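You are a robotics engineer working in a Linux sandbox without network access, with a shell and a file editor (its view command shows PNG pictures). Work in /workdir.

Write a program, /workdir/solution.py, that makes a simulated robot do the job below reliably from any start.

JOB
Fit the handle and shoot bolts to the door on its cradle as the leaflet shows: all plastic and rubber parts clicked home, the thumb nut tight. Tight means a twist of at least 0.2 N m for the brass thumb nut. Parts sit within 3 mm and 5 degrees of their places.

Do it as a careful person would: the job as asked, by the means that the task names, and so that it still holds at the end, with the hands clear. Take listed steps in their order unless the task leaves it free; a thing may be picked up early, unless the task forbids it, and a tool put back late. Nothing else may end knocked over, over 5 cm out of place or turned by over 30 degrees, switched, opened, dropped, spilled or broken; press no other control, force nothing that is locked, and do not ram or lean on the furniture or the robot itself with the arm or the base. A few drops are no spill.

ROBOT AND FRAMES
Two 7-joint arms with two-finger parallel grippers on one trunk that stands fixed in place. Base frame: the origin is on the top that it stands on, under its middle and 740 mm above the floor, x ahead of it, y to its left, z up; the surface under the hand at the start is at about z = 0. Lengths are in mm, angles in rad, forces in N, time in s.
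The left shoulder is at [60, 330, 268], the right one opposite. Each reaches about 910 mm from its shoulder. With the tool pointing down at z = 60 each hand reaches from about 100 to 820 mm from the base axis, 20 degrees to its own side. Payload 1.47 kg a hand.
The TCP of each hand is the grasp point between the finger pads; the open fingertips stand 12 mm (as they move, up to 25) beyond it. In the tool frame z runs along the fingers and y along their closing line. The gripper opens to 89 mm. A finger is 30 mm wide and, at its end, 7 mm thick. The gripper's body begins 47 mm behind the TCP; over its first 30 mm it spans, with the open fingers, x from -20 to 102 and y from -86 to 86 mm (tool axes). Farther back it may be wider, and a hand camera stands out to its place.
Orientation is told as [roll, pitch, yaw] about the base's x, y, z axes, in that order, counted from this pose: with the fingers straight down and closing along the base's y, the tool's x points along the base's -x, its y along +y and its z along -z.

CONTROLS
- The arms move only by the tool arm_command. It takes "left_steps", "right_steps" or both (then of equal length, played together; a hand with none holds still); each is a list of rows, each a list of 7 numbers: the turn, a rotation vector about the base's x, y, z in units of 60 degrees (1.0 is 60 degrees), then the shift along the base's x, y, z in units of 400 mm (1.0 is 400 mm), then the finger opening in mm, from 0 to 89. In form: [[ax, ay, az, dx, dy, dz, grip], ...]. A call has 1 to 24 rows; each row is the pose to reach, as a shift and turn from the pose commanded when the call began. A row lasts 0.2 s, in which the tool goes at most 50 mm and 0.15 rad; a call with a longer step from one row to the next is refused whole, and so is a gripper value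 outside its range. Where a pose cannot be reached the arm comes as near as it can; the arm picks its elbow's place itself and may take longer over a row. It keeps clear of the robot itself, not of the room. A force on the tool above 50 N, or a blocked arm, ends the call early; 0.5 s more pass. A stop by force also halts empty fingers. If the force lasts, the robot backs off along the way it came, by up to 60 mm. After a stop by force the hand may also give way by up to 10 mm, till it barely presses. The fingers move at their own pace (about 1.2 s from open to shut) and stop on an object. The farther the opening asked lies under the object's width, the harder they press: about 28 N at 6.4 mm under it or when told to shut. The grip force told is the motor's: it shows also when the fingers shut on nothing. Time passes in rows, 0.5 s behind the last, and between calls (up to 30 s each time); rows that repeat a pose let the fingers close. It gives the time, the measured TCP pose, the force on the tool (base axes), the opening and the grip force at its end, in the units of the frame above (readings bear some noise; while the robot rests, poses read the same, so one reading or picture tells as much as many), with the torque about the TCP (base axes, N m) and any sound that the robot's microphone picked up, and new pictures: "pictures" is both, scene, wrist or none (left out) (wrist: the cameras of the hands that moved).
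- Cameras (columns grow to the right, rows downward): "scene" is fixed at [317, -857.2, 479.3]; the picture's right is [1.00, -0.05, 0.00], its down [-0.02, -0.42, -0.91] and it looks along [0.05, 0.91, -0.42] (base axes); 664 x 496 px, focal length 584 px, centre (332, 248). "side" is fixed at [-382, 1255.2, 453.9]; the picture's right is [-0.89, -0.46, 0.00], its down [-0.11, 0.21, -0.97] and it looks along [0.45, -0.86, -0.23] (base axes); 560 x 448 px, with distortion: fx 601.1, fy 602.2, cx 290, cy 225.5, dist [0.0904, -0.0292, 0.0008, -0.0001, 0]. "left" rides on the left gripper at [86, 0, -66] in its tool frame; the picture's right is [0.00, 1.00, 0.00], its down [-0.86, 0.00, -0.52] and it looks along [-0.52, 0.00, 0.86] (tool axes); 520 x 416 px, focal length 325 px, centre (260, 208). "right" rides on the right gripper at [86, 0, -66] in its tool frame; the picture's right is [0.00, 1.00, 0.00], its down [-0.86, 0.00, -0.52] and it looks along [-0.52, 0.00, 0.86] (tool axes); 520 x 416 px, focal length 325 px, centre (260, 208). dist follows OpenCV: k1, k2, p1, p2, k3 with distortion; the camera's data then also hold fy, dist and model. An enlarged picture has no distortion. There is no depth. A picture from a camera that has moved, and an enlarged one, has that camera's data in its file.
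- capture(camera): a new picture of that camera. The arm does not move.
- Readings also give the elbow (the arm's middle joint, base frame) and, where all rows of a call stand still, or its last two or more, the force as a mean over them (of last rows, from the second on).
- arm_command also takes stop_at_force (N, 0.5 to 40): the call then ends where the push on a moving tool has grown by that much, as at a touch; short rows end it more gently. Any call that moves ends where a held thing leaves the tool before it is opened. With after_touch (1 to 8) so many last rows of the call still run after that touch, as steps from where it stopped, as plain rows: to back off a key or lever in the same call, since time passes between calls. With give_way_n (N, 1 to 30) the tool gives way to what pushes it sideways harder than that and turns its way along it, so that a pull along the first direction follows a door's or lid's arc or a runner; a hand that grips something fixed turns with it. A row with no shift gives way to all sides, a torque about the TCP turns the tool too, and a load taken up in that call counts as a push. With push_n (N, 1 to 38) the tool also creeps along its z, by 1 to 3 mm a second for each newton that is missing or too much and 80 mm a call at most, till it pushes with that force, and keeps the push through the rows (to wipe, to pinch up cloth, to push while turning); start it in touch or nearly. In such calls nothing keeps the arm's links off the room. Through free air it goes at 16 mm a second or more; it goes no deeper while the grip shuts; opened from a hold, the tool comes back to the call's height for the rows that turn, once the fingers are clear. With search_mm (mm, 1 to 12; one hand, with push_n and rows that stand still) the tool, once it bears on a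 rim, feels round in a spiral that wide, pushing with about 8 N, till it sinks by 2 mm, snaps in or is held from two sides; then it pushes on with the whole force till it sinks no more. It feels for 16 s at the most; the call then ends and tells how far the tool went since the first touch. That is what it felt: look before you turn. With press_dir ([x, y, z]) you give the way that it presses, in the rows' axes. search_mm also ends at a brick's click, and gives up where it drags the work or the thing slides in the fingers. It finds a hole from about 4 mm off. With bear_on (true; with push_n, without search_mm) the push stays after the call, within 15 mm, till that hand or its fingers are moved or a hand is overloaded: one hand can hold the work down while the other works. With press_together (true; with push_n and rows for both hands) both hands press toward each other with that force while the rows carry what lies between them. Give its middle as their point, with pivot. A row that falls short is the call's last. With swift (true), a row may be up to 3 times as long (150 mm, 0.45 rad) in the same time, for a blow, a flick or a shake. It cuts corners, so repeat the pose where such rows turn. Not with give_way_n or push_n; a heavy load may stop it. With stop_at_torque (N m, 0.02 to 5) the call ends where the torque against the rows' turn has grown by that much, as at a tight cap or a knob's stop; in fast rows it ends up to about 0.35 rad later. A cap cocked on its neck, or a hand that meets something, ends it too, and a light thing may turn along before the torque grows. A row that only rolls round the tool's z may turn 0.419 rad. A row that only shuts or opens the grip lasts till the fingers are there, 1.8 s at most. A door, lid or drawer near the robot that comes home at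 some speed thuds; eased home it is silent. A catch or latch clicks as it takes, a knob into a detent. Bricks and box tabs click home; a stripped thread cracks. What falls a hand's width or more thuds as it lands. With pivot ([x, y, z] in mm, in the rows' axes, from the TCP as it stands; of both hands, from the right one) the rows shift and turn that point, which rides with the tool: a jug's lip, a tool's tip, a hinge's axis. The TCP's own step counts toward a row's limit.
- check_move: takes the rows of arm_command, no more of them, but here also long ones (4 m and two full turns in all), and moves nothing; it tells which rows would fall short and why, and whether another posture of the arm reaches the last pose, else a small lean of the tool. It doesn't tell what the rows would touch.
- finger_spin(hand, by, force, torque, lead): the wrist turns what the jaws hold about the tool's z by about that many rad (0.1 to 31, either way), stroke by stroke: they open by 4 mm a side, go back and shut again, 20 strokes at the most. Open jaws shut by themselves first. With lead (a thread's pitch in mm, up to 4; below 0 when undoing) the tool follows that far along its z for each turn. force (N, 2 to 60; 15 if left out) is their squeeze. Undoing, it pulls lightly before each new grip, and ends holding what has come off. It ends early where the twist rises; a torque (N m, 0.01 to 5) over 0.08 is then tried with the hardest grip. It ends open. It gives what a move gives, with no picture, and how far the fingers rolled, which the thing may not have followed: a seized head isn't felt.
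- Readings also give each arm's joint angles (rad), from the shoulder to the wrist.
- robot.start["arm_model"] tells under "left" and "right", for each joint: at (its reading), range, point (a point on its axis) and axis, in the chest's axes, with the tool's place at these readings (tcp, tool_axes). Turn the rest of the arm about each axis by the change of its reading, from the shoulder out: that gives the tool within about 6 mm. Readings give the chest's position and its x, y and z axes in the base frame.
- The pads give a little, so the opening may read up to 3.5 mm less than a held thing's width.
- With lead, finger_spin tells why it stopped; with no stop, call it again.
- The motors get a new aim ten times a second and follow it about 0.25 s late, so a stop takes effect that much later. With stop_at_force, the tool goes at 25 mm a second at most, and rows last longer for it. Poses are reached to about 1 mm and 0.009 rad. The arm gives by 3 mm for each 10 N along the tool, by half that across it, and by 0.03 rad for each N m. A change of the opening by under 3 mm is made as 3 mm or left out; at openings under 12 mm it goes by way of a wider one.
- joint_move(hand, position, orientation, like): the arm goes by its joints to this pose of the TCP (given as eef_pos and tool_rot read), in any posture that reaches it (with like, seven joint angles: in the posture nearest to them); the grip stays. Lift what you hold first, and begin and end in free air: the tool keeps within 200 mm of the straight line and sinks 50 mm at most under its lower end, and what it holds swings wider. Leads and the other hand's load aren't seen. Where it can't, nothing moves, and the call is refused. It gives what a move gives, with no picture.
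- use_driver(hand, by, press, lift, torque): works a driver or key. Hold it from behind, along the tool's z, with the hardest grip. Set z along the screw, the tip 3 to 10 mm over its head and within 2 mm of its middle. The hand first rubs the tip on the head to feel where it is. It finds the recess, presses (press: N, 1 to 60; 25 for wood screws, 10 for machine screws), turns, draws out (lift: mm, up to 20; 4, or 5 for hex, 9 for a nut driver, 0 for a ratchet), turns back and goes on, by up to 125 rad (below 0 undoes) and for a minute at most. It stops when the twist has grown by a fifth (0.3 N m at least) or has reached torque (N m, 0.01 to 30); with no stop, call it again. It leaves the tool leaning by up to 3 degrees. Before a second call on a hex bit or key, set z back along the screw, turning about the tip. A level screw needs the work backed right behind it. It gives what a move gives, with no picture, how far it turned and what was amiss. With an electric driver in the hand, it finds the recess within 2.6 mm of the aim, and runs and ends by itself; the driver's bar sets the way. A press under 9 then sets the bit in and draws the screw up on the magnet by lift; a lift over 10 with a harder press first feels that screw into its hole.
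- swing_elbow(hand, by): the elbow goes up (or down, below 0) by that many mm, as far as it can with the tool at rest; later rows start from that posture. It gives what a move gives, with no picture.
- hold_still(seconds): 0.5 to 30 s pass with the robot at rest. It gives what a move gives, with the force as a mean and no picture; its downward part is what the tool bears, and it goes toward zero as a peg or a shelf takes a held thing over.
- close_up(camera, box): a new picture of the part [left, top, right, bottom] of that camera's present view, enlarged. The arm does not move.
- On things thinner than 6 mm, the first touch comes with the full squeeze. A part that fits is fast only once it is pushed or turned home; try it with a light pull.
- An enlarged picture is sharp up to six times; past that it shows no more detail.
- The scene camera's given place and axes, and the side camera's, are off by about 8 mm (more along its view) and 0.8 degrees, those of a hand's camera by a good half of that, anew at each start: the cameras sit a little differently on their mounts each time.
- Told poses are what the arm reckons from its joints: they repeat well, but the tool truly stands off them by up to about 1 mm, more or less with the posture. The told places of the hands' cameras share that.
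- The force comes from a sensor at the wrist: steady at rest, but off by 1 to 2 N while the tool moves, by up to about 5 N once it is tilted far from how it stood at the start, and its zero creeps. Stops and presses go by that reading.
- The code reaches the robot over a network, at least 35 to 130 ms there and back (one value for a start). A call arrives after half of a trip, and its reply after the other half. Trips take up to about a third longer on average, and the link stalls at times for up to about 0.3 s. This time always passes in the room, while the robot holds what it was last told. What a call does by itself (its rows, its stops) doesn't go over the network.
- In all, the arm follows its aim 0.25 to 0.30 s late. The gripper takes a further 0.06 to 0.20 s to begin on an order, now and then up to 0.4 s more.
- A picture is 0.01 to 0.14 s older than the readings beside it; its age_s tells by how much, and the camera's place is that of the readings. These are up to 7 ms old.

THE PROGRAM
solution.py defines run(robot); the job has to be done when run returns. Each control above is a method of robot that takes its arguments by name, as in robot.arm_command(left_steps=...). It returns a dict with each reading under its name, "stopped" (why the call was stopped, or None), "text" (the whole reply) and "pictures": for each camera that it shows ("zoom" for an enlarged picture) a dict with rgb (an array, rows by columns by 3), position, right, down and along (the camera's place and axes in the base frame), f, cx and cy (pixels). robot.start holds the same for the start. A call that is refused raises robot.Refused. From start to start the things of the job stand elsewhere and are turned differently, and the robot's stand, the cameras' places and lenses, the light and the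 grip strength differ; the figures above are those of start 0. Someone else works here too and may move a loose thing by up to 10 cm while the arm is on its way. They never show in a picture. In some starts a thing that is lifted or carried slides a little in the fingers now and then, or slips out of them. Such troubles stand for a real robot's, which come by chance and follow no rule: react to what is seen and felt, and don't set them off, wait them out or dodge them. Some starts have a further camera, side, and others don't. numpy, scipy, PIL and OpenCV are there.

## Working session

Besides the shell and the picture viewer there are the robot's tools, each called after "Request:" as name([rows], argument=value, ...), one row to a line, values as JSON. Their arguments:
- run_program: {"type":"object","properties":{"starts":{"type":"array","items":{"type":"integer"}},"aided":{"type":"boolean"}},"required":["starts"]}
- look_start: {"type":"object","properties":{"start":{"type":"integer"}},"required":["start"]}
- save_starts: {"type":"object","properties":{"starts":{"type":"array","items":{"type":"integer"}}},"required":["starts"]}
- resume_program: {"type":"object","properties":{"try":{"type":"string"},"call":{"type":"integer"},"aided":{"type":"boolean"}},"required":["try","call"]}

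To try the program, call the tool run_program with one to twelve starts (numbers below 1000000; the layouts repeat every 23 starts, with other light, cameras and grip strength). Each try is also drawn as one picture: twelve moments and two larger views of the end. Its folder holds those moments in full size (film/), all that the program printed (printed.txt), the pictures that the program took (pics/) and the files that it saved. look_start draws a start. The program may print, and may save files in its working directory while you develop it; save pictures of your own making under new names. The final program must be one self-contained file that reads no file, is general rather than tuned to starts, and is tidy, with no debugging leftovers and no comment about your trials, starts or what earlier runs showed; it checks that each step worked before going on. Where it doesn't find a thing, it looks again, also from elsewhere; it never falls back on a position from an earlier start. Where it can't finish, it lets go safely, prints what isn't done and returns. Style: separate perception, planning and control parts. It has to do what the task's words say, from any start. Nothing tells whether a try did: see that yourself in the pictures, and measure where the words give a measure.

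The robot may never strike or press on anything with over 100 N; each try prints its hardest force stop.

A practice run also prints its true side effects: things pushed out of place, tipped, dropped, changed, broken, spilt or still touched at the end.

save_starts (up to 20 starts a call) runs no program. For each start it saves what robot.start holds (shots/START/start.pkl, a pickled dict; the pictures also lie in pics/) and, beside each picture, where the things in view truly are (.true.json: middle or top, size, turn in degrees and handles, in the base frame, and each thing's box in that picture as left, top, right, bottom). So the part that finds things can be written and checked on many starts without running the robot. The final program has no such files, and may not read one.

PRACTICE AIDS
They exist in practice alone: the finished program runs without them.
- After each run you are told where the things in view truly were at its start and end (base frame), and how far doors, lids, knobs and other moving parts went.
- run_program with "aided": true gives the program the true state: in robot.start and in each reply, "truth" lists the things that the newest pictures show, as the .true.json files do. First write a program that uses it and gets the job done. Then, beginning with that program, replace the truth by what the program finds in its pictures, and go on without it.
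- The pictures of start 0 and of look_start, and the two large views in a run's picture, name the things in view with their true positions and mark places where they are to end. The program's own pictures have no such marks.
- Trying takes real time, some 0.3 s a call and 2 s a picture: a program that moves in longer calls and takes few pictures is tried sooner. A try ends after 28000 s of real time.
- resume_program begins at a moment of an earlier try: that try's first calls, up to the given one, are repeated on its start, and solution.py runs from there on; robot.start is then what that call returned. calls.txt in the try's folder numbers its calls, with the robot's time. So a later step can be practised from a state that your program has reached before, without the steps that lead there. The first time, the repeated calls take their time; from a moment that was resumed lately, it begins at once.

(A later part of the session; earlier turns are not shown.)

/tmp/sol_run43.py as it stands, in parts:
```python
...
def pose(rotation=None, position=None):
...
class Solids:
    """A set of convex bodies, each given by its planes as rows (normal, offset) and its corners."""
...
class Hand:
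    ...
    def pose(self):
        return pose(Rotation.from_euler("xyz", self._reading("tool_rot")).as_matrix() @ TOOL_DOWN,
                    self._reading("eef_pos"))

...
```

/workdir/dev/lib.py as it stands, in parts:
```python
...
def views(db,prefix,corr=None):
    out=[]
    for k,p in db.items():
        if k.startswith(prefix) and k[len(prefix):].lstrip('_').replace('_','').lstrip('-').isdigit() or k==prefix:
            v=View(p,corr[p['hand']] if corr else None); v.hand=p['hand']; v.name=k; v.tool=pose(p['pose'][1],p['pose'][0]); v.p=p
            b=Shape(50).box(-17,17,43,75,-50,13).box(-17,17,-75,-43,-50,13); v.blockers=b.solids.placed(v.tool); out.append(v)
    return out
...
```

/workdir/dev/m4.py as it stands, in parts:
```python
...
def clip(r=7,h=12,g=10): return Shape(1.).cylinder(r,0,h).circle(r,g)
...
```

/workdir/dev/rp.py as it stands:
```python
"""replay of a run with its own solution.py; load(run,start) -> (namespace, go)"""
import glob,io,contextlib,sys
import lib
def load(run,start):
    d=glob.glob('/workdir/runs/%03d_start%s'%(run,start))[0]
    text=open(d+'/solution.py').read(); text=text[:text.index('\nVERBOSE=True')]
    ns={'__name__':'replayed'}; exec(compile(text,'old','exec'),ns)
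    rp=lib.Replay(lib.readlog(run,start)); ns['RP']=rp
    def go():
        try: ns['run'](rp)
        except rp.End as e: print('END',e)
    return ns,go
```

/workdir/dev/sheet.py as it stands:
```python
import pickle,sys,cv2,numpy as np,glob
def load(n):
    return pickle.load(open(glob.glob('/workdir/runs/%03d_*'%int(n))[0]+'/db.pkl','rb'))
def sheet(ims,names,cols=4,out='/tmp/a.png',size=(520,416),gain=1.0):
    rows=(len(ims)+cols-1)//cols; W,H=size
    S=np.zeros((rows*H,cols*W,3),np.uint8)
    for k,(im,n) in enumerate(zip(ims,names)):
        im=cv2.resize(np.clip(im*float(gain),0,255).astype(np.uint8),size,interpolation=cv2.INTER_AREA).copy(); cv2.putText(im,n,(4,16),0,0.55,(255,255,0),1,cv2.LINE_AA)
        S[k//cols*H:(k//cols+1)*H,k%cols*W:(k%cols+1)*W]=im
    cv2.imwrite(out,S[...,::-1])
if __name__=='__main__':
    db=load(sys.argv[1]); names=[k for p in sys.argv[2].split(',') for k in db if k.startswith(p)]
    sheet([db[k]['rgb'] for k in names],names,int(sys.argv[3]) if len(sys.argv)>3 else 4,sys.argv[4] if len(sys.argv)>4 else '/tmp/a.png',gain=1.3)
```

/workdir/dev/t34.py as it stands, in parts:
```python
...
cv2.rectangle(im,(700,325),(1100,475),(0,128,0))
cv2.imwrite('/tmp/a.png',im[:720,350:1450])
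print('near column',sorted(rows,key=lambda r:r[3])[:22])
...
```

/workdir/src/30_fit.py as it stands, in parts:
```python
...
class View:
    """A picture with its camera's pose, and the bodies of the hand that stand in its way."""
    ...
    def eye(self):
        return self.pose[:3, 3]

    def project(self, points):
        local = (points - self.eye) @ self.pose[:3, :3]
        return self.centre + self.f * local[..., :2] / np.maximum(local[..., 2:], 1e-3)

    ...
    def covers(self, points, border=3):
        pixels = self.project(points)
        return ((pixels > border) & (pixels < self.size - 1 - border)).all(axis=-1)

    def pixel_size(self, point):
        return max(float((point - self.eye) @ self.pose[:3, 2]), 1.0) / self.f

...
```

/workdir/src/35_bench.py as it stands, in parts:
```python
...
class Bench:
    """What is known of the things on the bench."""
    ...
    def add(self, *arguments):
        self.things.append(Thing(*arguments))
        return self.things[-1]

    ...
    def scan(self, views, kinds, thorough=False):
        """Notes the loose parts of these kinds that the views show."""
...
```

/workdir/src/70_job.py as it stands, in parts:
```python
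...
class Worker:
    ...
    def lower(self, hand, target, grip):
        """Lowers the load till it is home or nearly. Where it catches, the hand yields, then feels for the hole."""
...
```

```bash
cd /workdir && ls -d runs/0{3[7-9],4[0-9]}_* | tr '\n' ' '; cat > /tmp/r3.py <<'E'
import sys,glob,os,pickle; sys.path.insert(0,'/workdir/dev')
import rp, numpy as np
from multiprocessing import Pool
def one(a):
    run,start=a
    ns,go=rp.load(run,start)
    ff=ns['find_flat']; out={}
    class Done(BaseException): pass
    def f2(shape,*a,**k):
        r=ff(shape,*a,**k)
        name=[n for n,v in ns.items() if v is shape][0]
        if name=='LEAFLET' and name in out: name='L2'
        out[name]=(*np.round(r.pose[:2,3]),round(np.degrees(ns['yaw_of'](r.pose)),1),round(r.score,2))
        if name in('STOCKED_RACK','RACK'):
            vs=a[0]
            pickle.dump([dict(v.__dict__) for v in vs],open(f'/tmp/views_{start}.pkl','wb')) if False else None
            raise Done
        return r
    ns['find_flat']=f2
    import io,contextlib
    try:
        with contextlib.redirect_stdout(io.StringIO()): go()
    except Done: pass
    except Exception as e: out['err']=str(e)
    return start%23,start,out
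jobs={}
for d in sorted(glob.glob('/workdir/runs/0[34]*_start*')):
    if os.path.exists(d+'/log.pkl') and os.path.exists(d+'/out.txt'):
        run,start=int(os.path.basename(d)[:3]),int(d.split('start')[1])
        if run>=37 and run!=42: jobs[start%23]=(run,start)
print(sorted(jobs.items()))
with Pool(4) as p:
    for l,s,o in sorted(p.map(one,jobs.values()),key=lambda r:r[0]):
        print(l,s,{k[:5]:tuple(float(x) for x in v) if k!='err' else v for k,v in o.items()})
E
cd dev && nproc && time python /tmp/r3.py
```

```text
runs/037_start26 runs/037_start28 runs/037_start29 runs/037_start30 runs/037_start31 runs/037_start33 runs/038_start0 runs/038_start10 runs/039_start34 runs/039_start35 runs/039_start36 runs/039_start37 runs/039_start38 runs/039_start39 runs/040_start40 runs/040_start41 runs/040_start42 runs/040_start46 runs/040_start47 runs/040_start48 runs/041_start41 runs/041_start42 runs/041_start49 runs/041_start50 runs/041_start51 runs/041_start52 runs/042_start6 runs/043_start52 runs/043_start53 runs/043_start54 runs/043_start55 runs/043_start56 runs/043_start57 runs/043_start58 runs/043_start59 runs/043_start60 runs/043_start61 runs/043_start62 runs/043_start63 runs/044_start20 runs/044_start21 runs/044_start22 runs/044_start64 runs/044_start65 runs/044_start69 runs/044_start70 runs/044_start71 runs/044_start72 runs/044_start73 runs/044_start74 runs/044_start75 runs/046_start101 runs/046_start102 runs/046_start104 runs/046_start105 runs/046_start107 runs/046_start109 runs/046_start43 runs/046_start44 runs/046_start89 runs/046_start90 runs/046_start93 runs/046_start98 2
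[(0, (40, 46)), (1, (46, 93)), (2, (40, 48)), (3, (41, 49)), (4, (41, 50)), (5, (41, 51)), (6, (46, 98)), (7, (43, 53)), (8, (43, 54)), (9, (46, 101)), (10, (46, 102)), (11, (43, 57)), (12, (46, 104)), (13, (46, 105)), (14, (43, 60)), (15, (46, 107)), (16, (43, 62)), (17, (46, 109)), (18, (41, 41)), (19, (41, 42)), (20, (46, 89)), (21, (46, 90))]
0 46 {'CRADL': (274.0, 125.0, -0.2, 0.51), 'LEAFL': (550.0, 65.0, -1.1, 0.73), 'L2': (613.0, 689.0, 4.8, 0.04), 'OTHER': (315.0, 675.0, -0.3, 0.77), 'BOARD': (301.0, -175.0, -0.4, 0.62), 'STOCK': (392.0, 412.0, -0.4, 0.7)}
1 93 {'CRADL': (274.0, -175.0, -0.2, 0.44), 'LEAFL': (539.0, -220.0, -0.7, 0.56), 'L2': (476.0, 621.0, -0.2, 0.38), 'OTHER': (316.0, 377.0, 0.1, 0.79), 'BOARD': (319.0, -490.0, -0.4, 0.54), 'STOCK': (197.0, 110.0, 19.4, 0.54)}
2 48 {'CRADL': (274.0, 24.0, 0.1, 0.61), 'LEAFL': (552.0, 38.0, -0.4, 0.56), 'L2': (473.0, 577.0, 4.8, 0.11), 'OTHER': (314.0, 574.0, 0.2, 0.71), 'BOARD': (339.0, -287.0, -2.9, 0.63), 'STOCK': (281.0, 284.0, -0.7, 0.63)}
3 49 {'CRADL': (275.0, 76.0, -0.1, 0.47), 'LEAFL': (539.0, 78.0, 0.7, 0.48), 'L2': (460.0, 640.0, -6.8, 0.03), 'OTHER': (315.0, 626.0, -0.0, 0.9), 'BOARD': (341.0, -222.0, -0.4, 0.65), 'STOCK': (249.0, 401.0, -8.4, 0.65)}
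4 50 {'CRADL': (274.0, -375.0, -0.0, 0.63), 'LEAFL': (542.0, -362.0, 1.5, 0.8), 'L2': (453.0, 411.0, 0.7, 0.2), 'OTHER': (313.0, 176.0, -0.0, 0.66), 'BOARD': (319.0, -691.0, -0.0, 0.62), 'STOCK': (310.0, -50.0, 6.5, 0.56)}
5 51 {'CRADL': (274.0, -375.0, 0.1, 0.6), 'LEAFL': (546.0, -372.0, 0.2, 0.79), 'L2': (466.0, 422.0, 1.6, 0.25), 'OTHER': (313.0, 176.0, 0.1, 0.8), 'BOARD': (320.0, -690.0, 0.1, 0.57), 'STOCK': (265.0, -89.0, -1.2, 0.7)}
6 98 {'CRADL': (274.0, 25.0, 0.0, 0.65), 'LEAFL': (546.0, 27.0, 0.0, 0.74), 'L2': (451.0, 676.0, -7.7, 0.15), 'OTHER': (314.0, 576.0, -0.2, 0.84), 'BOARD': (300.0, -287.0, -1.1, 0.67), 'STOCK': (312.0, 294.0, -4.6, 0.63)}
7 53 {'CRADL': (275.0, 125.0, -0.2, 0.48), 'LEAFL': (539.0, 124.0, 1.3, 0.61), 'L2': (493.0, 718.0, 0.8, 0.19), 'OTHER': (313.0, 675.0, -0.2, 0.79), 'BOARD': (318.0, -190.0, -0.4, 0.61), 'STOCK': (338.0, 424.0, 17.0, 0.69)}
8 54 {'CRADL': (275.0, -374.0, 0.0, 0.65), 'LEAFL': (551.0, -370.0, 1.0, 0.83), 'L2': (450.0, 270.0, -7.6, 0.2), 'OTHER': (315.0, 177.0, -0.0, 0.63), 'BOARD': (320.0, -690.0, 0.0, 0.77), 'STOCK': (187.0, -99.0, -2.9, 0.74)}
9 101 {'CRADL': (274.0, -76.0, 0.1, 0.56), 'LEAFL': (544.0, -55.0, -0.0, 0.67), 'L2': (517.0, 745.0, -0.1, 0.98), 'OTHER': (314.0, 475.0, -0.2, 0.72), 'BOARD': (264.0, -378.0, -2.8, 0.6), 'STOCK': (293.0, 196.0, -7.2, 0.54)}
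10 102 {'CRADL': (273.0, -374.0, 0.0, 0.58), 'LEAFL': (548.0, -370.0, 1.1, 0.72), 'L2': (515.0, 448.0, -0.1, 0.97), 'OTHER': (313.0, 177.0, 0.1, 0.83), 'BOARD': (318.0, -690.0, 0.2, 0.6), 'STOCK': (323.0, -50.0, 1.5, 0.69)}
11 57 {'CRADL': (276.0, -76.0, 0.0, 0.56), 'LEAFL': (547.0, -76.0, -0.1, 0.6), 'L2': (519.0, 740.0, 0.1, 0.91), 'OTHER': (315.0, 475.0, 0.1, 0.85), 'BOARD': (306.0, -378.0, -2.2, 0.6), 'STOCK': (186.0, 205.0, 0.0, 0.69)}
12 104 {'CRADL': (275.0, 125.0, -0.2, 0.58), 'LEAFL': (547.0, 124.0, -0.2, 0.53), 'L2': (512.0, 701.0, 6.7, 0.06), 'OTHER': (315.0, 675.0, 0.2, 0.87), 'BOARD': (319.0, -190.0, -0.2, 0.62), 'STOCK': (328.0, 441.0, -1.8, 0.72)}
13 105 {'CRADL': (274.0, -175.0, 0.4, 0.48), 'LEAFL': (546.0, -105.0, 2.1, 0.67), 'L2': (455.0, 611.0, 0.4, 0.34), 'OTHER': (313.0, 376.0, 0.3, 0.85), 'BOARD': (321.0, -489.0, 0.4, 0.53), 'STOCK': (296.0, 153.0, -5.2, 0.7)}
14 60 {'CRADL': (274.0, 26.0, 0.1, 0.57), 'LEAFL': (546.0, 25.0, 0.1, 0.63), 'L2': (572.0, 577.0, -2.5, 0.05), 'OTHER': (314.0, 575.0, 0.0, 0.84), 'BOARD': (310.0, -270.0, 0.3, 0.69), 'STOCK': (335.0, 312.0, 2.6, 0.74)}
15 107 {'CRADL': (274.0, 126.0, 0.1, 0.61), 'LEAFL': (540.0, 158.0, -0.3, 0.61), 'L2': (628.0, 682.0, -0.1, 0.06), 'OTHER': (317.0, 676.0, -0.4, 0.85), 'BOARD': (320.0, -189.0, 0.2, 0.72), 'STOCK': (348.0, 392.0, -3.3, 0.65)}
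16 62 {'CRADL': (274.0, -376.0, 0.0, 0.63), 'LEAFL': (546.0, -377.0, 0.2, 0.68), 'L2': (449.0, 399.0, -6.5, 0.18), 'OTHER': (315.0, 175.0, -0.0, 0.59), 'BOARD': (319.0, -691.0, 0.0, 0.56), 'STOCK': (283.0, -95.0, -3.4, 0.75)}
17 109 {'CRADL': (274.0, 126.0, 0.1, 0.65), 'LEAFL': (552.0, 156.0, 0.1, 0.78), 'L2': (563.0, 678.0, 1.6, 0.05), 'OTHER': (315.0, 676.0, -0.0, 0.92), 'BOARD': (320.0, -189.0, 0.0, 0.83), 'STOCK': (267.0, 404.0, -0.7, 0.66)}
18 41 {'CRADL': (272.0, -376.0, -0.0, 0.4), 'LEAFL': (544.0, -348.0, 1.2, 0.73), 'L2': (513.0, 444.0, 0.1, 0.91), 'OTHER': (313.0, 175.0, -0.1, 0.52), 'BOARD': (337.0, -708.0, 0.5, 0.29), 'STOCK': (297.0, -91.0, -14.1, 0.54)}
19 42 {'CRADL': (273.0, 124.0, 0.1, 0.6), 'LEAFL': (537.0, 142.0, -1.1, 0.76), 'L2': (456.0, 909.0, -0.3, 0.32), 'OTHER': (313.0, 675.0, -0.1, 0.84), 'BOARD': (362.0, -208.0, 0.9, 0.74), 'STOCK': (393.0, 423.0, -6.6, 0.72)}
20 89 {'CRADL': (224.0, 76.0, 0.1, 0.57), 'LEAFL': (499.0, 81.0, -0.7, 0.72), 'L2': (585.0, 638.0, -7.0, 0.09), 'OTHER': (263.0, 627.0, 0.1, 0.93), 'BOARD': (269.0, -238.0, 0.1, 0.66), 'STOCK': (269.0, 351.0, -0.9, 0.77)}
21 90 {'CRADL': (275.0, -174.0, -0.1, 0.58), 'LEAFL': (548.0, -203.0, -0.7, 0.67), 'L2': (503.0, 636.0, 0.1, 0.47), 'OTHER': (316.0, 376.0, -0.1, 0.71), 'BOARD': (319.0, -489.0, -0.0, 0.5), 'STOCK': (322.0, 88.0, -6.5, 0.69)}
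real	2m40.443s
user	5m13.127s
sys	0m2.361s
```

```bash
cd /workdir && python dev/v.py 46 104 95 215 1 | cut -c1-250 | head -90
```

```text
  scan 1.5s: bolt 0.81 [328,418,19] t0; bolt 0.81 [330,464,19] t0; crank 0.69 [506,388,8] t0; guide 0.67 [118,-223,7] t90; guide 0.69 [125,-88,7] t90; guide 0.66 [154,115,7] t90; guide 0.76 [113,66,7] t90; clip 0.83 [317,-298,6] t0; clip 0.77 [335,74
106 == inspect clip@[335.3 74.3 12.0 y0.0 t0.1]
  > pose_from_one Fit([337.2 73.8 12.0 y-0.0 t0.3] s0.89 n96) f055 share (0.87) misfit 1.9
  < journey (1.96 Grip(l [334.8 69.9 42.3 y-120.1 t162.3] w14/30 room1.8 hold[0.0, 12.3, 5.9]) Grip(l [156.2 22.2 31.3 y150.0 t162.0] w14/23 room2.8 hold[0.0, 12.3, 5.9] -> [160.0 20.0 1.0 y60.0 t0.0])) 1.3s
  > fit Fit([337.1 74.1 12.0 y149.9 t0.4] s0.87 n152) f056 share (0.91) misfit 0.2
#75 t122.1 joint  l 258.7,33.2,94.7 -0.005,0.286,0.417 F-3.9,-2.4,-0.9 g0.0/22 stopped (left hand): the held thing left the tool
122 == recover left
123 the left arm was stopped: stopped (left hand): the held thing left the tool; the commanded pose is now the measured one
123 == inspect clip@[263.1 35.0 14.2 y114.0 t1.6]
  > pose_from_one Fit([265.7 30.6 27.9 y90.1 t90.0] s0.33 n117) f057 share (0.00) misfit 21.4
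  > pose_from_two Fit([268.6 31.8 20.5 y82.8 t106.0] s0.32 n319) f058 f059 share (0.00 0.01) misfit 15.0
  scan 2.6s: bolt 0.81 [328,418,19] t0; bolt 0.81 [330,464,19] t0; crank 0.69 [506,388,8] t0; guide 0.67 [118,-223,7] t90; guide 0.69 [125,-88,7] t90; guide 0.66 [154,115,7] t90; guide 0.76 [113,66,7] t90; clip 0.83 [317,-298,6] t0; thumb nut 0.78 [3
128   < inspect False 4.0s
128 == inspect clip@[280.4 -9.6 20.9 y-70.1 t90.1]
  > pose_from_one Fit([289.1 -5.4 18.9 y-68.6 t89.4] s0.76 n136) f060 share (0.96) misfit 18.4
  < journey (3.19 Grip(l [279.5 3.7 38.5 y-68.6 t179.4] w12/28 room0.7 hold[-6.0, 12.0, 5.8]) Grip(l [586.4 -173.2 30.0 y171.2 t165.0] w12/21 room1.8 hold[-6.0, 12.0, 5.8] -> [579.1 -177.7 7.9 y173.5 t89.4])) 3.0s
  > fit Fit([289.2 -5.6 18.9 y22.7 t89.6] s0.77 n153) f061 share (0.73) misfit 0.2
  > pose_in_hand Fit([580.3 -177.6 32.4 y172.6 t89.7] s0.59 n92) f062 share (1.00) misfit 0.4
  > fit Fit([579.9 -178.8 6.9 y171.5 t89.5] s0.52 n155) f063 share (0.70) misfit 1.7
154 == fit_parts handle (B[259.8 126.0 12.0 y-90.2 t0.0])
154 == inspect handle@[485.9 491.5 -0.0 y61.7 t0.1]
  > pose_from_one Fit([487.8 491.1 -0.0 y61.2 t0.2] s0.73 n203) f064 share (0.97) misfit 2.7
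  < journey (0.80 Grip(l [487.9 491.4 78.5 y-28.8 t179.8] w8/24 room52.9 hold[-0.0, 0.0, 53.0]) Grip(l [259.8 126.0 93.0 y179.8 t180.0] w8/17 room46.0 hold[-0.0, 0.0, 53.0] -> [259.8 126.0 14.5 y-90.2 t0.0])) 0.5s
  > fit Fit([486.9 491.5 -0.0 y61.4 t0.3] s0.65 n398) f065 share (0.87) misfit 1.2
#113 t173.6 joint  l 327.2,155.9,157.1 0.002,-0.012,0.51 F-0.3,-0.6,-0.1 g0.0/22 stopped (left hand): the held thing left the tool
174 == recover left
175 the left arm was stopped: stopped (left hand): the held thing left the tool; the commanded pose is now the measured one
175 == inspect handle@[328.1 156.6 -22.9 y-60.8 t0.7]
  > pose_from_one Fit([336.7 107.8 23.8 y-93.8 t82.0] s0.24 n273) f066 share (0.14) misfit 130.8
  > pose_from_two Fit([335.2 101.2 26.2 y111.7 t112.8] s0.38 n356) f067 f068 share (0.56 0.38) misfit 137.8
  scan 7.4s: bolt 0.81 [328,418,19] t0; bolt 0.81 [330,464,19] t0; crank 0.69 [506,388,8] t0; guide 0.67 [118,-223,7] t90; guide 0.69 [125,-88,7] t90; guide 0.66 [154,115,7] t90; guide 0.76 [113,66,7] t90; clip 0.83 [317,-298,6] t0; thumb nut 0.78 [3
180   < inspect False 16.7s
  scan 1.7s: bolt 0.81 [328,418,19] t0; bolt 0.81 [330,464,19] t0; crank 0.69 [506,388,8] t0; guide 0.67 [118,-223,7] t90; guide 0.69 [125,-88,7] t90; guide 0.66 [154,115,7] t90; guide 0.76 [113,66,7] t90; clip 0.83 [317,-298,6] t0; thumb nut 0.78 [3
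  scan 1.5s: bolt 0.81 [328,418,19] t0; bolt 0.81 [330,464,19] t0; crank 0.69 [506,388,8] t0; guide 0.67 [118,-223,7] t90; guide 0.69 [125,-88,7] t90; guide 0.66 [154,115,7] t90; guide 0.76 [113,66,7] t90; clip 0.83 [317,-298,6] t0; thumb nut 0.78 [3
```

View /workdir/runs/046_start104/film.png

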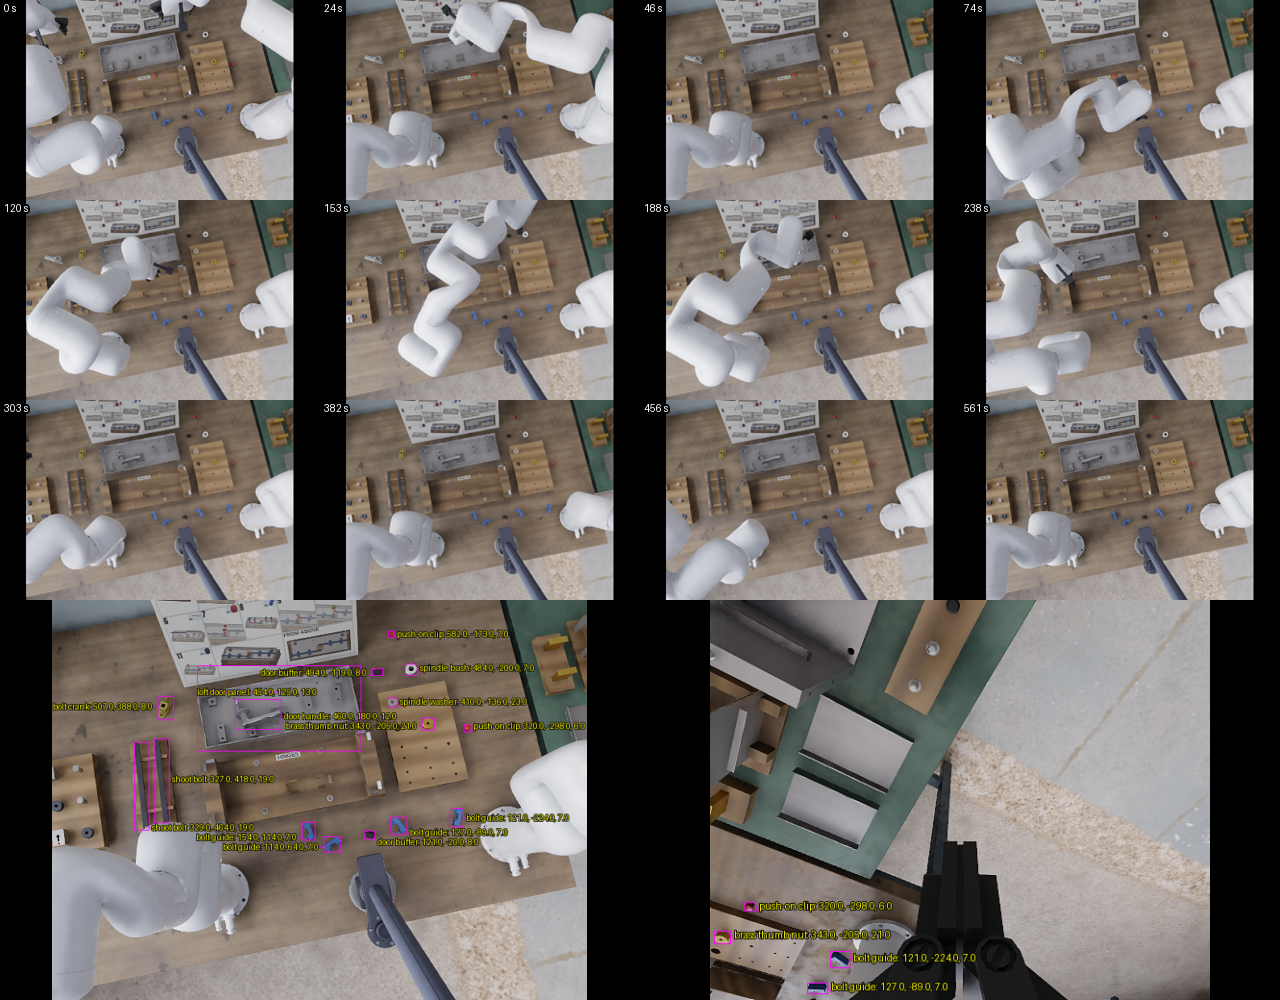

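```bash
cd /workdir && python dev/v.py 46 104 175 600 1 | cut -c1-130 | grep -v "^#" | sed 's/scan \([0-9.]*s\):.*/scan \1/' | head -60; grep -n "scan" runs/046_start104/out.txt | grep -o "handle [^;]*" | sort | uniq -c; cat src/30_fit.py
```

```text
  > pose_from_one Fit([336.7 107.8 23.8 y-93.8 t82.0] s0.24 n273) f066 share (0.14) misfit 130.8
  > pose_from_two Fit([335.2 101.2 26.2 y111.7 t112.8] s0.38 n356) f067 f068 share (0.56 0.38) misfit 137.8
  scan 7.4s
180   < inspect False 16.7s
  scan 1.7s
  scan 1.5s
  scan 1.1s
  scan 1.2s
  scan 4.5s
  scan 4.8s
  scan 4.5s
  scan 4.8s
  scan 5.6s
  scan 8.2s
  scan 3.1s
  scan 4.2s
  scan 4.9s
  scan 5.4s
  scan 5.7s
  scan 3.8s
  scan 3.7s
  scan 4.6s
  scan 5.4s
  scan 4.9s
  scan 5.3s
  scan 3.9s
  scan 5.9s
  scan 6.4s
  scan 6.1s
  scan 5.3s
  scan 3.3s
  scan 4.6s
  scan 4.7s
486 == inspect handle@[554.3 196.9 11.8 y85.7 t82.0]
  > pose_from_one Fit([555.7 214.4 38.8 y84.4 t82.0] s0.41 n249) f069 share (0.72) misfit 32.5
  > pose_from_two Fit([555.3 214.7 39.0 y84.5 t76.5] s0.23 n754) f070 f071 share (0.68 0.29) misfit 40.3
  scan 3.9s
499   < inspect False 13.0s
499 == inspect handle@[697.8 396.4 63.1 y-166.8 t134.8]
  > pose_from_one Fit([706.2 382.4 63.1 y45.5 t135.0] s0.19 n311) f072 share (0.14) misfit 120.3
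  > pose_from_two Fit([728.0 392.3 7.6 y78.3 t140.1] s0.26 n390) f073 f074 share (0.53 0.25) misfit 133.8
  scan 1.7s
529   < inspect False 10.1s
  scan 4.7s
  scan 4.3s
552 no handle was found
561 NOT DONE: put the handle into its nest; lay the door on the cradle; click the bush home; put the crank on the spindle; put the
      1 handle 0.25 [552, 159, 49] t82
      1 handle 0.41 [706, 398, 11] t135
      3 handle 0.60 [501, 519, 43] t0
# ======================================================================================
# Perception
# ======================================================================================

class View:
    """A picture with its camera's pose, and the bodies of the hand that stand in its way."""

    def __init__(self, picture, camera, correction=None, blockers=None):
        self.camera = camera
        axes = np.c_[picture["right"], picture["down"], picture["along"]]
        self.told = pose(Rotation.from_matrix(axes).as_matrix(), picture["position"])
        self.pose = self.told if correction is None else self.told @ correction
        self.f, self.centre = picture["f"], np.array([picture["cx"], picture["cy"]]) - 0.5
        self.rgb = picture["rgb"]
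        self.size = np.array(self.rgb.shape[1::-1])
        self.blockers = blockers or Solids()
        self._blurred, self._fields = {}, {}

    @property
    def eye(self):
        return self.pose[:3, 3]

    def project(self, points):
        local = (points - self.eye) @ self.pose[:3, :3]
        return self.centre + self.f * local[..., :2] / np.maximum(local[..., 2:], 1e-3)

    def rays(self, pixels):
        flat = (np.atleast_2d(pixels) - self.centre) / self.f
        return unit(np.c_[flat, np.ones(len(flat))] @ self.pose[:3, :3].T)

    def on_level(self, pixels, z):
        rays = self.rays(pixels)
        return self.eye + rays * (z - self.eye[2]) / np.minimum(rays[:, 2:], -0.05)

    def covers(self, points, border=3):
        pixels = self.project(points)
        return ((pixels > border) & (pixels < self.size - 1 - border)).all(axis=-1)

    def pixel_size(self, point):
        return max(float((point - self.eye) @ self.pose[:3, 2]), 1.0) / self.f

    def colours(self, points, blur=0.8):
        """The colours at these points in space, from a picture smoothed over so many pixels."""
        level = int(np.clip(round(2 * np.log2(blur / 0.8)), 0, 7))
        if level not in self._blurred:
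            self._blurred[level] = cv2.GaussianBlur(self.rgb.astype(np.float32), (0, 0), 0.8 * 2 ** (level / 2))
        pixels = self.project(points).astype(np.float32).reshape(len(points), -1, 2)
        values = cv2.remap(self._blurred[level], pixels, None, cv2.INTER_LINEAR, borderMode=cv2.BORDER_REPLICATE)
        return values.reshape(*points.shape[:-1], 3)

    def shrunk(self, scale):
        """The picture at a smaller scale, and where the hand leaves it free."""
        size = np.maximum(np.round(self.size * scale).astype(int), 8)
        small = cv2.resize(self.rgb.astype(np.float32), size, interpolation=cv2.INTER_AREA)
        free = np.ones(small.shape[:2], np.uint8)
        for _, corners in self.blockers.bodies:
            outline = np.clip((self.project(corners) + 0.5) * size / self.size - 0.5, -1e4, 1e4)
            cv2.fillConvexPoly(free, cv2.convexHull(np.round(outline).astype(np.int32)), 0)
        return small, cv2.erode(free, np.ones((5, 5)))

    def edge_field(self, scale):
        """For each pixel of the shrunk picture, the edge there as a vector at twice its angle."""
        scale = min(1.12 ** round(np.log(scale) / np.log(1.12)), 1.0)
        if scale not in self._fields:
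            small, free = self.shrunk(scale)
            small = cv2.GaussianBlur(small, (0, 0), 0.7)
            slope = cv2.Sobel(small, -1, 1, 0) + 1j * cv2.Sobel(small, -1, 0, 1)
            field = np.square(slope).sum(axis=2) / np.square(8 * (small.mean(axis=2) + 50))
            field *= free / (np.abs(field) + 0.04 ** 2)
            self._fields[scale] = np.dstack([field.real, field.imag]).astype(np.float32)
        return self._fields[scale]


Fit = namedtuple("Fit", "pose score seen")
Fit.__doc__ = "A pose, the share of the edges in sight that the pictures confirm, and their count."


def edges_in_sight(shape, T, view, others=None):
    """Edge points of a shape at pose T that a view should show, with their tangents."""
    eye = apply(inverse(T), view.eye)
    points, tangents = shape.edges(eye)
    shown = ~shape.solids.hide(points, eye, -0.12)
    points, tangents = apply(T, points[shown]), tangents[shown] @ T[:3, :3].T
    shown = view.covers(points) & (np.abs((tangents * unit(points - view.eye)).sum(axis=1)) < 0.96)
    points, tangents = points[shown], tangents[shown]
    shown = ~view.blockers.hide(points, view.eye, 0.4)
    if others is not None:
        shown &= ~others.hide(points, view.eye, -0.2)
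    return points[shown], tangents[shown]


def find_edges(view, points, tangents, reach):
    """Looks across each edge point, within a reach, for the likeliest step in colour.

    Returns the directions looked in, the offsets found and how clear each step is (0 to 1).
    """
    pixel = view.pixel_size(points.mean(axis=0))
    pitch = max(reach / 8, 0.6 * pixel)
    half = max(int(round(reach / pitch)), 2) + 2
    offsets = np.arange(-half, half + 1) * pitch
    across = unit(np.cross(tangents, points - view.eye))
    along = np.array([-1.0, 0.0, 1.0]) * max(1.3 * pixel, 0.3)
    grid = (points[:, None, None] + offsets[None, :, None, None] * across[:, None, None]
            + along[None, None, :, None] * tangents[:, None, None])
    blur = max(0.8, 0.8 * pitch / pixel)
    colours = view.colours(grid, blur)
    profile = colours.mean(axis=2)
    slope = np.linalg.norm(profile[:, 2:] - profile[:, :-2], axis=2) / (2 * pitch / pixel)
    drift = np.linalg.norm(colours[:, 1:-1, 2] - colours[:, 1:-1, 0], axis=2) / (2 * along[2] / pixel)
    slope = np.maximum(slope - drift, 0) * np.hypot(blur, 1.0) / (profile[:, 1:-1].mean(axis=2) + 50)
    peak = (slope[:, 1:-1] >= slope[:, :-2]) & (slope[:, 1:-1] > slope[:, 2:])
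    clarity = slope[:, 1:-1] ** 2 / (slope[:, 1:-1] ** 2 + 0.045 ** 2)
    merit = peak * clarity * slope[:, 1:-1] ** 0.3 * np.exp(-(offsets[2:-2] / offsets[-3]) ** 2)
    rows, best = np.arange(len(points)), merit.argmax(axis=1)
    before, top, after = (slope[rows, best + k] for k in range(3))
    between = np.clip(0.5 * (before - after) / np.minimum(before - 2 * top + after, -1e-9), -0.5, 0.5)
    return across, offsets[2:-2][best] + between * pitch, (peak * clarity)[rows, best]


def fit(shape, T, views, slack, reaches=(3.0, 1.5, 0.8, 0.4), others=None, frame=None):
    """Moves a shape from pose T till its edges lie on those in the pictures.

    slack tells how far the pose may be off T: three turns, then three shifts, about and along
    the axes of a frame (if left out, those of the base frame, laid through the shape's origin).
    """
    start = frame = pose(position=T[:3, 3]) if frame is None else frame
    basis = np.kron(np.eye(2), start[:3, :3])
    prior = basis @ np.diag(1 / np.square(slack)) @ basis.T
    within, score, seen = inverse(frame) @ T, 0.0, 0
    for reach in np.repeat(reaches, 2):
        found = []
        for view in views:
            points, tangents = edges_in_sight(shape, T, view, others)
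            if len(points):
                floor = max(0.12, 0.6 * view.pixel_size(T[:3, 3]))
                found.append((points, *find_edges(view, points, tangents, reach), np.full(len(points), floor)))
        if sum(len(f[0]) for f in found) < 8:
            return Fit(T, 0.0, 0)
        points, across, offsets, clarity, floor = (np.concatenate(column) for column in zip(*found))
        jacobian = np.c_[np.cross(points - frame[:3, 3], across), across]
        drift, step = difference(frame, start), np.zeros(6)
        for share in (1.0, 0.6, 0.4, 0.3):
            scale = np.maximum(share * reach, floor)
            weights = clarity / (1 + ((offsets - jacobian @ step) / scale) ** 2) ** 2 / (2 * scale) ** 2
            weights *= min(1.0, 60 / len(points))  # the errors along an edge don't average out
            step = np.linalg.solve(jacobian.T @ (weights[:, None] * jacobian) + prior,
                                   jacobian.T @ (weights * offsets) - prior @ drift)
        frame = moved(frame, step)
        T = frame @ within
        misses = (offsets - jacobian @ step) / np.maximum(2 * floor, 0.35)
        score, seen = float(np.mean(clarity * np.exp(-misses ** 2))), len(points)
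    return Fit(T, score, seen)


def grid(centre, half_x, half_y, cell):
    """Level points around a centre."""
    xs, ys = (np.arange(-round(half / cell), round(half / cell) + 1) * cell for half in (half_x, half_y))
    return np.stack(np.meshgrid(xs, ys, [0.0]), axis=-1).reshape(-1, 3) + centre


def search(shape, guesses, view, shifts, cell, count):
    """Tries a shape at each guessed pose with each shift; gives the poses that match a view best."""
    field = view.edge_field(view.pixel_size(guesses[0][:3, 3] + shifts.mean(axis=0)) / cell)
    scale = np.array(field.shape[1::-1]) / view.size
    lens = np.c_[np.r_[np.diag(view.f * scale), [(0, 0)]], np.r_[(view.centre + 0.5) * scale - 0.5, 1]]
    lens = lens @ view.pose[:3, :3].T
    batches = np.array_split((shifts @ lens.T).astype(np.float32), len(shifts) // 600 + 1)
    matches = []
    for T in guesses:
        eye = apply(inverse(T), view.eye)
        points, tangents = shape.edges(eye)
        chosen = np.linspace(0, len(points) - 1, min(len(points), 200)).astype(int)
        chosen = chosen[~shape.solids.hide(points[chosen], eye, -0.12)]
        if not len(chosen):  # the camera would be inside the shape
            continue
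        points, tangents = apply(T, points[chosen]), tangents[chosen] @ T[:3, :3].T
        along = (view.project(points + tangents) - view.project(points)) @ (1, 1j)
        weights = -along ** 2 / (np.abs(along) + 1e-6) / np.abs(along).sum()
        weights = np.c_[weights.real, weights.imag].ravel().astype(np.float32)
        seen, scores = (lens @ (points - view.eye).T).astype(np.float32), []
        for batch in batches:
            u, v, w = (seen[k] + batch[:, k:k + 1] for k in range(3))
            scores.append(cv2.remap(field, u / w, v / w, cv2.INTER_NEAREST).reshape(len(batch), -1) @ weights)
        scores = np.concatenate(scores)
        for _ in range(min(count, 3)):
            best = scores.argmax()
            matches.append((scores[best], shifted(T, shifts[best])))
            good = np.flatnonzero(scores > 0.3 * scores[best])
            scores[good[np.abs(shifts[good] - shifts[best]).max(axis=1) < 8 * cell]] = -1
    corners, distinct = shape.solids.corners[::5], []
    for score, T in sorted(matches, key=lambda match: -match[0]):
        if score < 0 or len(distinct) == count:
            break
        if all(np.abs(apply(T, corners) - apply(other, corners)).max() > 5 * cell for other in distinct):
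            distinct.append(T)
    return distinct


def mount_from(sightings):
    """How a camera truly sits on its hand, from (view, pose) sightings of a thing flat on the bench.

    Gives the thing's pose as well, and by how many mm the sightings disagree.
    """
    def misfits(p):
        correction, thing = pose(turn(p[:3]), p[3:6]), at(p[6], p[7], 0, p[8])
        errors = [difference(view.told @ correction @ inverse(view.pose) @ T, thing) for view, T in sightings]
        return np.r_[np.ravel(np.array(errors) / (0.004, 0.004, 0.002, 0.5, 0.5, 0.7)), p[:3] / 0.01, p[3:6] / 8]

    T = sightings[0][1]
    solution = least_squares(misfits, np.r_[np.zeros(6), T[:2, 3], yaw_of(T)], loss="soft_l1", x_scale="jac")
    p, spread = solution.x, np.abs(solution.fun[:-6].reshape(-1, 6)[:, 3:]).max() * 0.6
    return pose(turn(p[:3]), p[3:6]), at(*p[6:8], 0, p[8]), spread


def mount_correction(sightings):
    """The same from sightings of the door, which is fitted anew in each view from where they all put it."""
    views = [view for view, _ in sightings]
    for reaches in ((3, 1.5, 0.8), *[(2, 1, 0.6)] * 3):
        correction, door, _ = mount_from(sightings)
        for view in views:
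            view.pose = view.told @ correction
        fits = [fit(DOOR, door, [view], (0.006, 0.006, 0.006, 1.5, 1.5, 1.5), reaches) for view in views]
        sightings = [(view, found.pose) for view, found in zip(views, fits)]
    correction, door, spread = mount_from(sightings)
    return correction, door, spread if sorted(found.score for found in fits)[-3] > 0.42 else np.inf
```

```bash
cd /workdir && cat dev/cases.py | head -40; cat dev/lib.py | head -80; cat > /tmp/r4.py <<'E'
import sys,pickle; sys.path.insert(0,'/workdir/dev')
import rp, numpy as np
ns,go=rp.load(46,104)
B=ns['Bench']; scan=B.scan; out=[]
def s2(self,views,kinds,thorough=False):
    if [k.name for k in kinds]==['handle']:
        v=views[0] if views else None
        if v is not None:
            out.append(dict(rgb=v.rgb,pose=v.pose,f=v.f,centre=v.centre,blockers=v.blockers.bodies,thorough=thorough,t=ns['RP'].start['time'] if 0 else 0,
              things=[([n for n,x in ns.items() if x is t.shape or (x is t.kind and t.kind)][0],t.pose,t.loose,t.score) for t in self.things],foreign=self.foreign.bodies))
            pickle.dump(out,open('/tmp/h104.pkl','wb'))
    return scan(self,views,kinds,thorough)
B.scan=s2
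import io,contextlib
with contextlib.redirect_stdout(io.StringIO()): go()
print(len(out))
E
cd dev && time python /tmp/r4.py
```

```text
"""cases.py NAME... : reruns dumped pose calls with the present source; prints those that change"""
from lib import *
def un(a):
    if isinstance(a,list): return [un(x) for x in a]
    if isinstance(a,tuple):
        if a[0]=='kind': return next(k for k in KINDS if k.name==a[1])
        if a[0]=='solids': return Solids(a[1])
        v=View.__new__(View); _,v.camera,v.told,v.pose,v.f,v.centre,v.rgb,b=a; v.size=np.array(v.rgb.shape[1::-1]); v.blockers=Solids(b); v._blurred={}; v._fields={}; return v
    return a
def d(k,f): return '%s y%.0f t%.0f s%.2f n%d'%(apply(f[0],k.middle).round(1).tolist(),np.degrees(yaw_of(f[0])),np.degrees(angle(f[0][:3,2],Z)),f[1],f[2])
def cases(name): return [(n,c,[un(x) for x in a],r) for n,c,a,r in pickle.load(open('/workdir/dev/cases/%s.pkl'%name,'rb'))]
if __name__=='__main__':
  for name in sys.argv[1:]:
    for n,c,a,r in cases(name):
        f=globals()[n](*a); k=a[0]
        if k.misfit(f.pose,r[0])>1.5: print(name,c,n[5:],k.name,d(k,r),'->',d(k,f))
import glob,pickle,sys,json
for _f in sorted(glob.glob('/workdir/src/*.py')): exec(compile(open(_f).read(),_f,'exec'))
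sys.path.insert(0,'/workdir/dev')
from sheet import load,sheet
np.set_printoptions(precision=2,suppress=True,linewidth=170)
def draw(view,items,scale=1,others=None):
    im=cv2.resize(np.clip(view.rgb,0,255).astype(np.uint8),None,fx=scale,fy=scale,interpolation=cv2.INTER_CUBIC).copy()
    for shape,T in items:
        P,t=edges_in_sight(shape,T,view,others)
        for u in view.project(P): cv2.circle(im,tuple(int(v) for v in ((u+.5)*scale-.5)*16),10,(0,255,0),-1,cv2.LINE_AA,4)
    return im
def tri(obs):
    A=np.zeros((3,3));b=np.zeros(3)
    for v,u in obs:
        d=v.rays(np.array(u,float))[0];M=np.eye(3)-np.outer(d,d);A+=M;b+=M@v.eye
    return np.linalg.solve(A,b)
def measure(build,dims,free,T,groups,slack,reaches=(2,1,.6,.4,.3),corr=None,others=None,perview=0,verbose=True):
    """fit dims+pose (+ per-hand camera corrections)"""
    dims=dict(dims); T0=T; hands=list(corr) if corr else []
    nv=len(groups); n=6+len(free)+6*len(hands)+(3*nv if perview else 0); off=np.zeros((nv,3))
    for reach in np.repeat(reaches,3):
        S=build(**dims); S2=[build(**{**dims,k:dims[k]+1e-4}) for k in free]
        J=[];r=[];w=[];fl=[]
        for iv,v in enumerate(groups):
            if corr and v.hand in corr: v.pose=v.told@corr[v.hand]
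            Tv=shifted(T,off[iv])
            eye=apply(inverse(Tv),v.eye); P,t=S.edges(eye)
            Pw=apply(Tv,P); tw=t@T[:3,:3].T
            ok=~S.solids.hide(P,eye,-.12)&v.covers(Pw)&~v.blockers.hide(Pw,v.eye,1)&(np.abs((tw*unit(Pw-v.eye)).sum(1))<.96)
            if others is not None: ok&=~others.hide(Pw,v.eye,-.2)
            if not ok.any(): continue
            a,o,c=find_edges(v,Pw[ok],tw[ok],reach)
            j=np.zeros((ok.sum(),n)); j[:,:6]=np.c_[np.cross(Pw[ok]-T[:3,3],a),a]
            for k,s2 in enumerate(S2):
                P2=s2.edges(eye)[0]
                if len(P2)==len(P): j[:,6+k]=(((P2-P)[ok]@T[:3,:3].T)*a).sum(1)/1e-4
            if corr and v.hand in corr:
                k=6+len(free)+6*hands.index(v.hand); R=v.pose[:3,:3]
                j[:,k:k+6]=-np.c_[np.cross(Pw[ok]-v.eye,a)@R,a@R]
            if perview: k=n-3*nv+3*iv; j[:,k:k+3]=a
            J.append(j);r.append(o);w.append(c);fl.append(np.full(len(o),max(.08,.5*v.pixel_size(T[:3,3]))))
        J=np.vstack(J);r=np.concatenate(r);c=np.concatenate(w);fl=np.concatenate(fl)
        pr=np.r_[1/np.square(slack),np.full(len(free),.3),np.tile([1e2]*3+[.01]*3,len(hands)),np.full(3*nv if perview else 0,1/(perview or 1)**2)]
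        dr=np.zeros(n); dr[:6]=difference(T,T0)
        if perview: dr[n-3*nv:]=off.ravel()
        st=np.zeros(n)
        for sh in (1,.6,.4,.3):
            sc=np.maximum(sh*reach,fl); W=c/(1+((r-J@st)/sc)**2)**2/(2*sc)**2
            st=np.linalg.solve(J.T@(W[:,None]*J)+np.diag(pr),J.T@(W*r)-pr*dr)
        T=moved(T,st[:6])
        for k,f in enumerate(free): dims[f]+=st[6+k]
        for i,h in enumerate(hands):
            k=6+len(free)+6*i; corr[h]=corr[h]@pose(turn(st[k:k+3]),st[k+3:k+6])
        if perview: off+=st[n-3*nv:].reshape(-1,3)
    res=r-J@st
    if verbose:
        print('pose',T[:3,3],np.degrees(turn_vector(T[:3,:3])),'score %.2f'%np.mean(c*np.exp(-(res/.35)**2)),'medres %.3f'%np.median(np.abs(res[c>.5])))
        print({k:round(float(dims[k]),2) for k in free})
        for h in hands: print(h,np.degrees(turn_vector(corr[h][:3,:3])),corr[h][:3,3])
        if perview: print('off',off.round(2).tolist())
    return T,dims,off
def views(db,prefix,corr=None):
    out=[]
    for k,p in db.items():
        if k.startswith(prefix) and k[len(prefix):].lstrip('_').replace('_','').lstrip('-').isdigit() or k==prefix:
            v=View(p,corr[p['hand']] if corr else None); v.hand=p['hand']; v.name=k; v.tool=pose(p['pose'][1],p['pose'][0]); v.p=p
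            b=Shape(50).box(-17,17,43,75,-50,13).box(-17,17,-75,-43,-50,13); v.blockers=b.solids.placed(v.tool); out.append(v)
    return out
def readlog(run,start=None):
    d=glob.glob('/workdir/runs/%03d_start%s'%(run,'*' if start is None else start))[0]; out=[]
    with open(d+'/log.pkl','rb') as f:
        while True:
            try: n,kw,r=pickle.load(f)
            except EOFError: return out
            out.append((n,kw,r))
def unpack(r):
    return dict(r,pictures={k:dict(p,rgb=cv2.imdecode(p['rgb'],1)) for k,p in r['pictures'].items()})
class Replay:
    class Refused(Exception): pass
    class End(BaseException): pass
34
real	3m20.705s
user	3m48.699s
sys	0m3.673s
```

```bash
cd /workdir/dev && cat > h104.py <<'E'
from lib import *
D=pickle.load(open('/tmp/h104.pkl','rb'))
def mk(d):
    v=View.__new__(View); v.camera='x'; v.pose=v.told=d['pose']; v.f=d['f']; v.centre=d['centre']; v.rgb=d['rgb']; v.size=np.array(v.rgb.shape[1::-1]); v.blockers=Solids(d['blockers']); v._blurred={}; v._fields={}
    b=Bench(); b.foreign=Solids(d['foreign'])
    for n,T,loose,score in d['things']:
        x=globals()[n]
        t=b.add(x.shape,T,x,score) if isinstance(x,Kind) else b.add(x,T)
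        t.loose=loose
        if n in('DOOR','CRADLE','BOARD'): setattr(b,n.lower(),t)
    return v,b
if __name__=='__main__':
    P=np.array([460,190,12.])
    ims=[]
    for k,d in enumerate(D):
        v,b=mk(d)
        if v.covers(P,20):
            u=v.project(P); px=v.pixel_size(P); print(k,d['thorough'],v.eye.round(),u.round(),round(px,2))
            r=int(90/px); im=np.clip(v.rgb,0,255).astype(np.uint8)
            im=cv2.copyMakeBorder(im,r,r,r,r,0)[int(u[1]):int(u[1])+2*r,int(u[0]):int(u[0])+2*r]
            im=cv2.resize(im,(300,300),interpolation=cv2.INTER_CUBIC); cv2.putText(im,str(k),(5,20),0,.7,(255,255,0),2); ims.append(im)
    ims+=[ims[0]*0]*(-len(ims)%4)
    cv2.imwrite('/tmp/a.png',np.vstack([np.hstack(ims[i:i+4]) for i in range(0,len(ims),4)])[...,::-1])
E
cp /tmp/h104.pkl /workdir/dev/h104.pkl; sed -i 's#/tmp/h104.pkl#/workdir/dev/h104.pkl#' h104.py; python h104.py
```

```text
0 True [419.   5. 244.] [216. 382.] 0.42
1 False [341. 167. 530.] [499. 272.] 0.8
2 False [343. -92. 530.] [174. 269.] 0.8
4 False [343. 428. 530.] [821. 270.] 0.8
6 True [283. 236. 290.] [224. 724.] 0.43
10 True [174. 343. 478.] [131. 207.] 0.72
14 True [484. 124. 370.] [569. 540.] 0.55
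15 True [483. 344. 371.] [566. 143.] 0.55
24 True [340.  22. 365.] [746. 114.] 0.54
25 True [340. 232. 365.] [742. 498.] 0.54
29 True [560.  23. 365.] [338. 108.] 0.54
30 True [407. 158. 264.] [606. 154.] 0.37
32 True [558. 227. 370.] [347. 484.] 0.55
```

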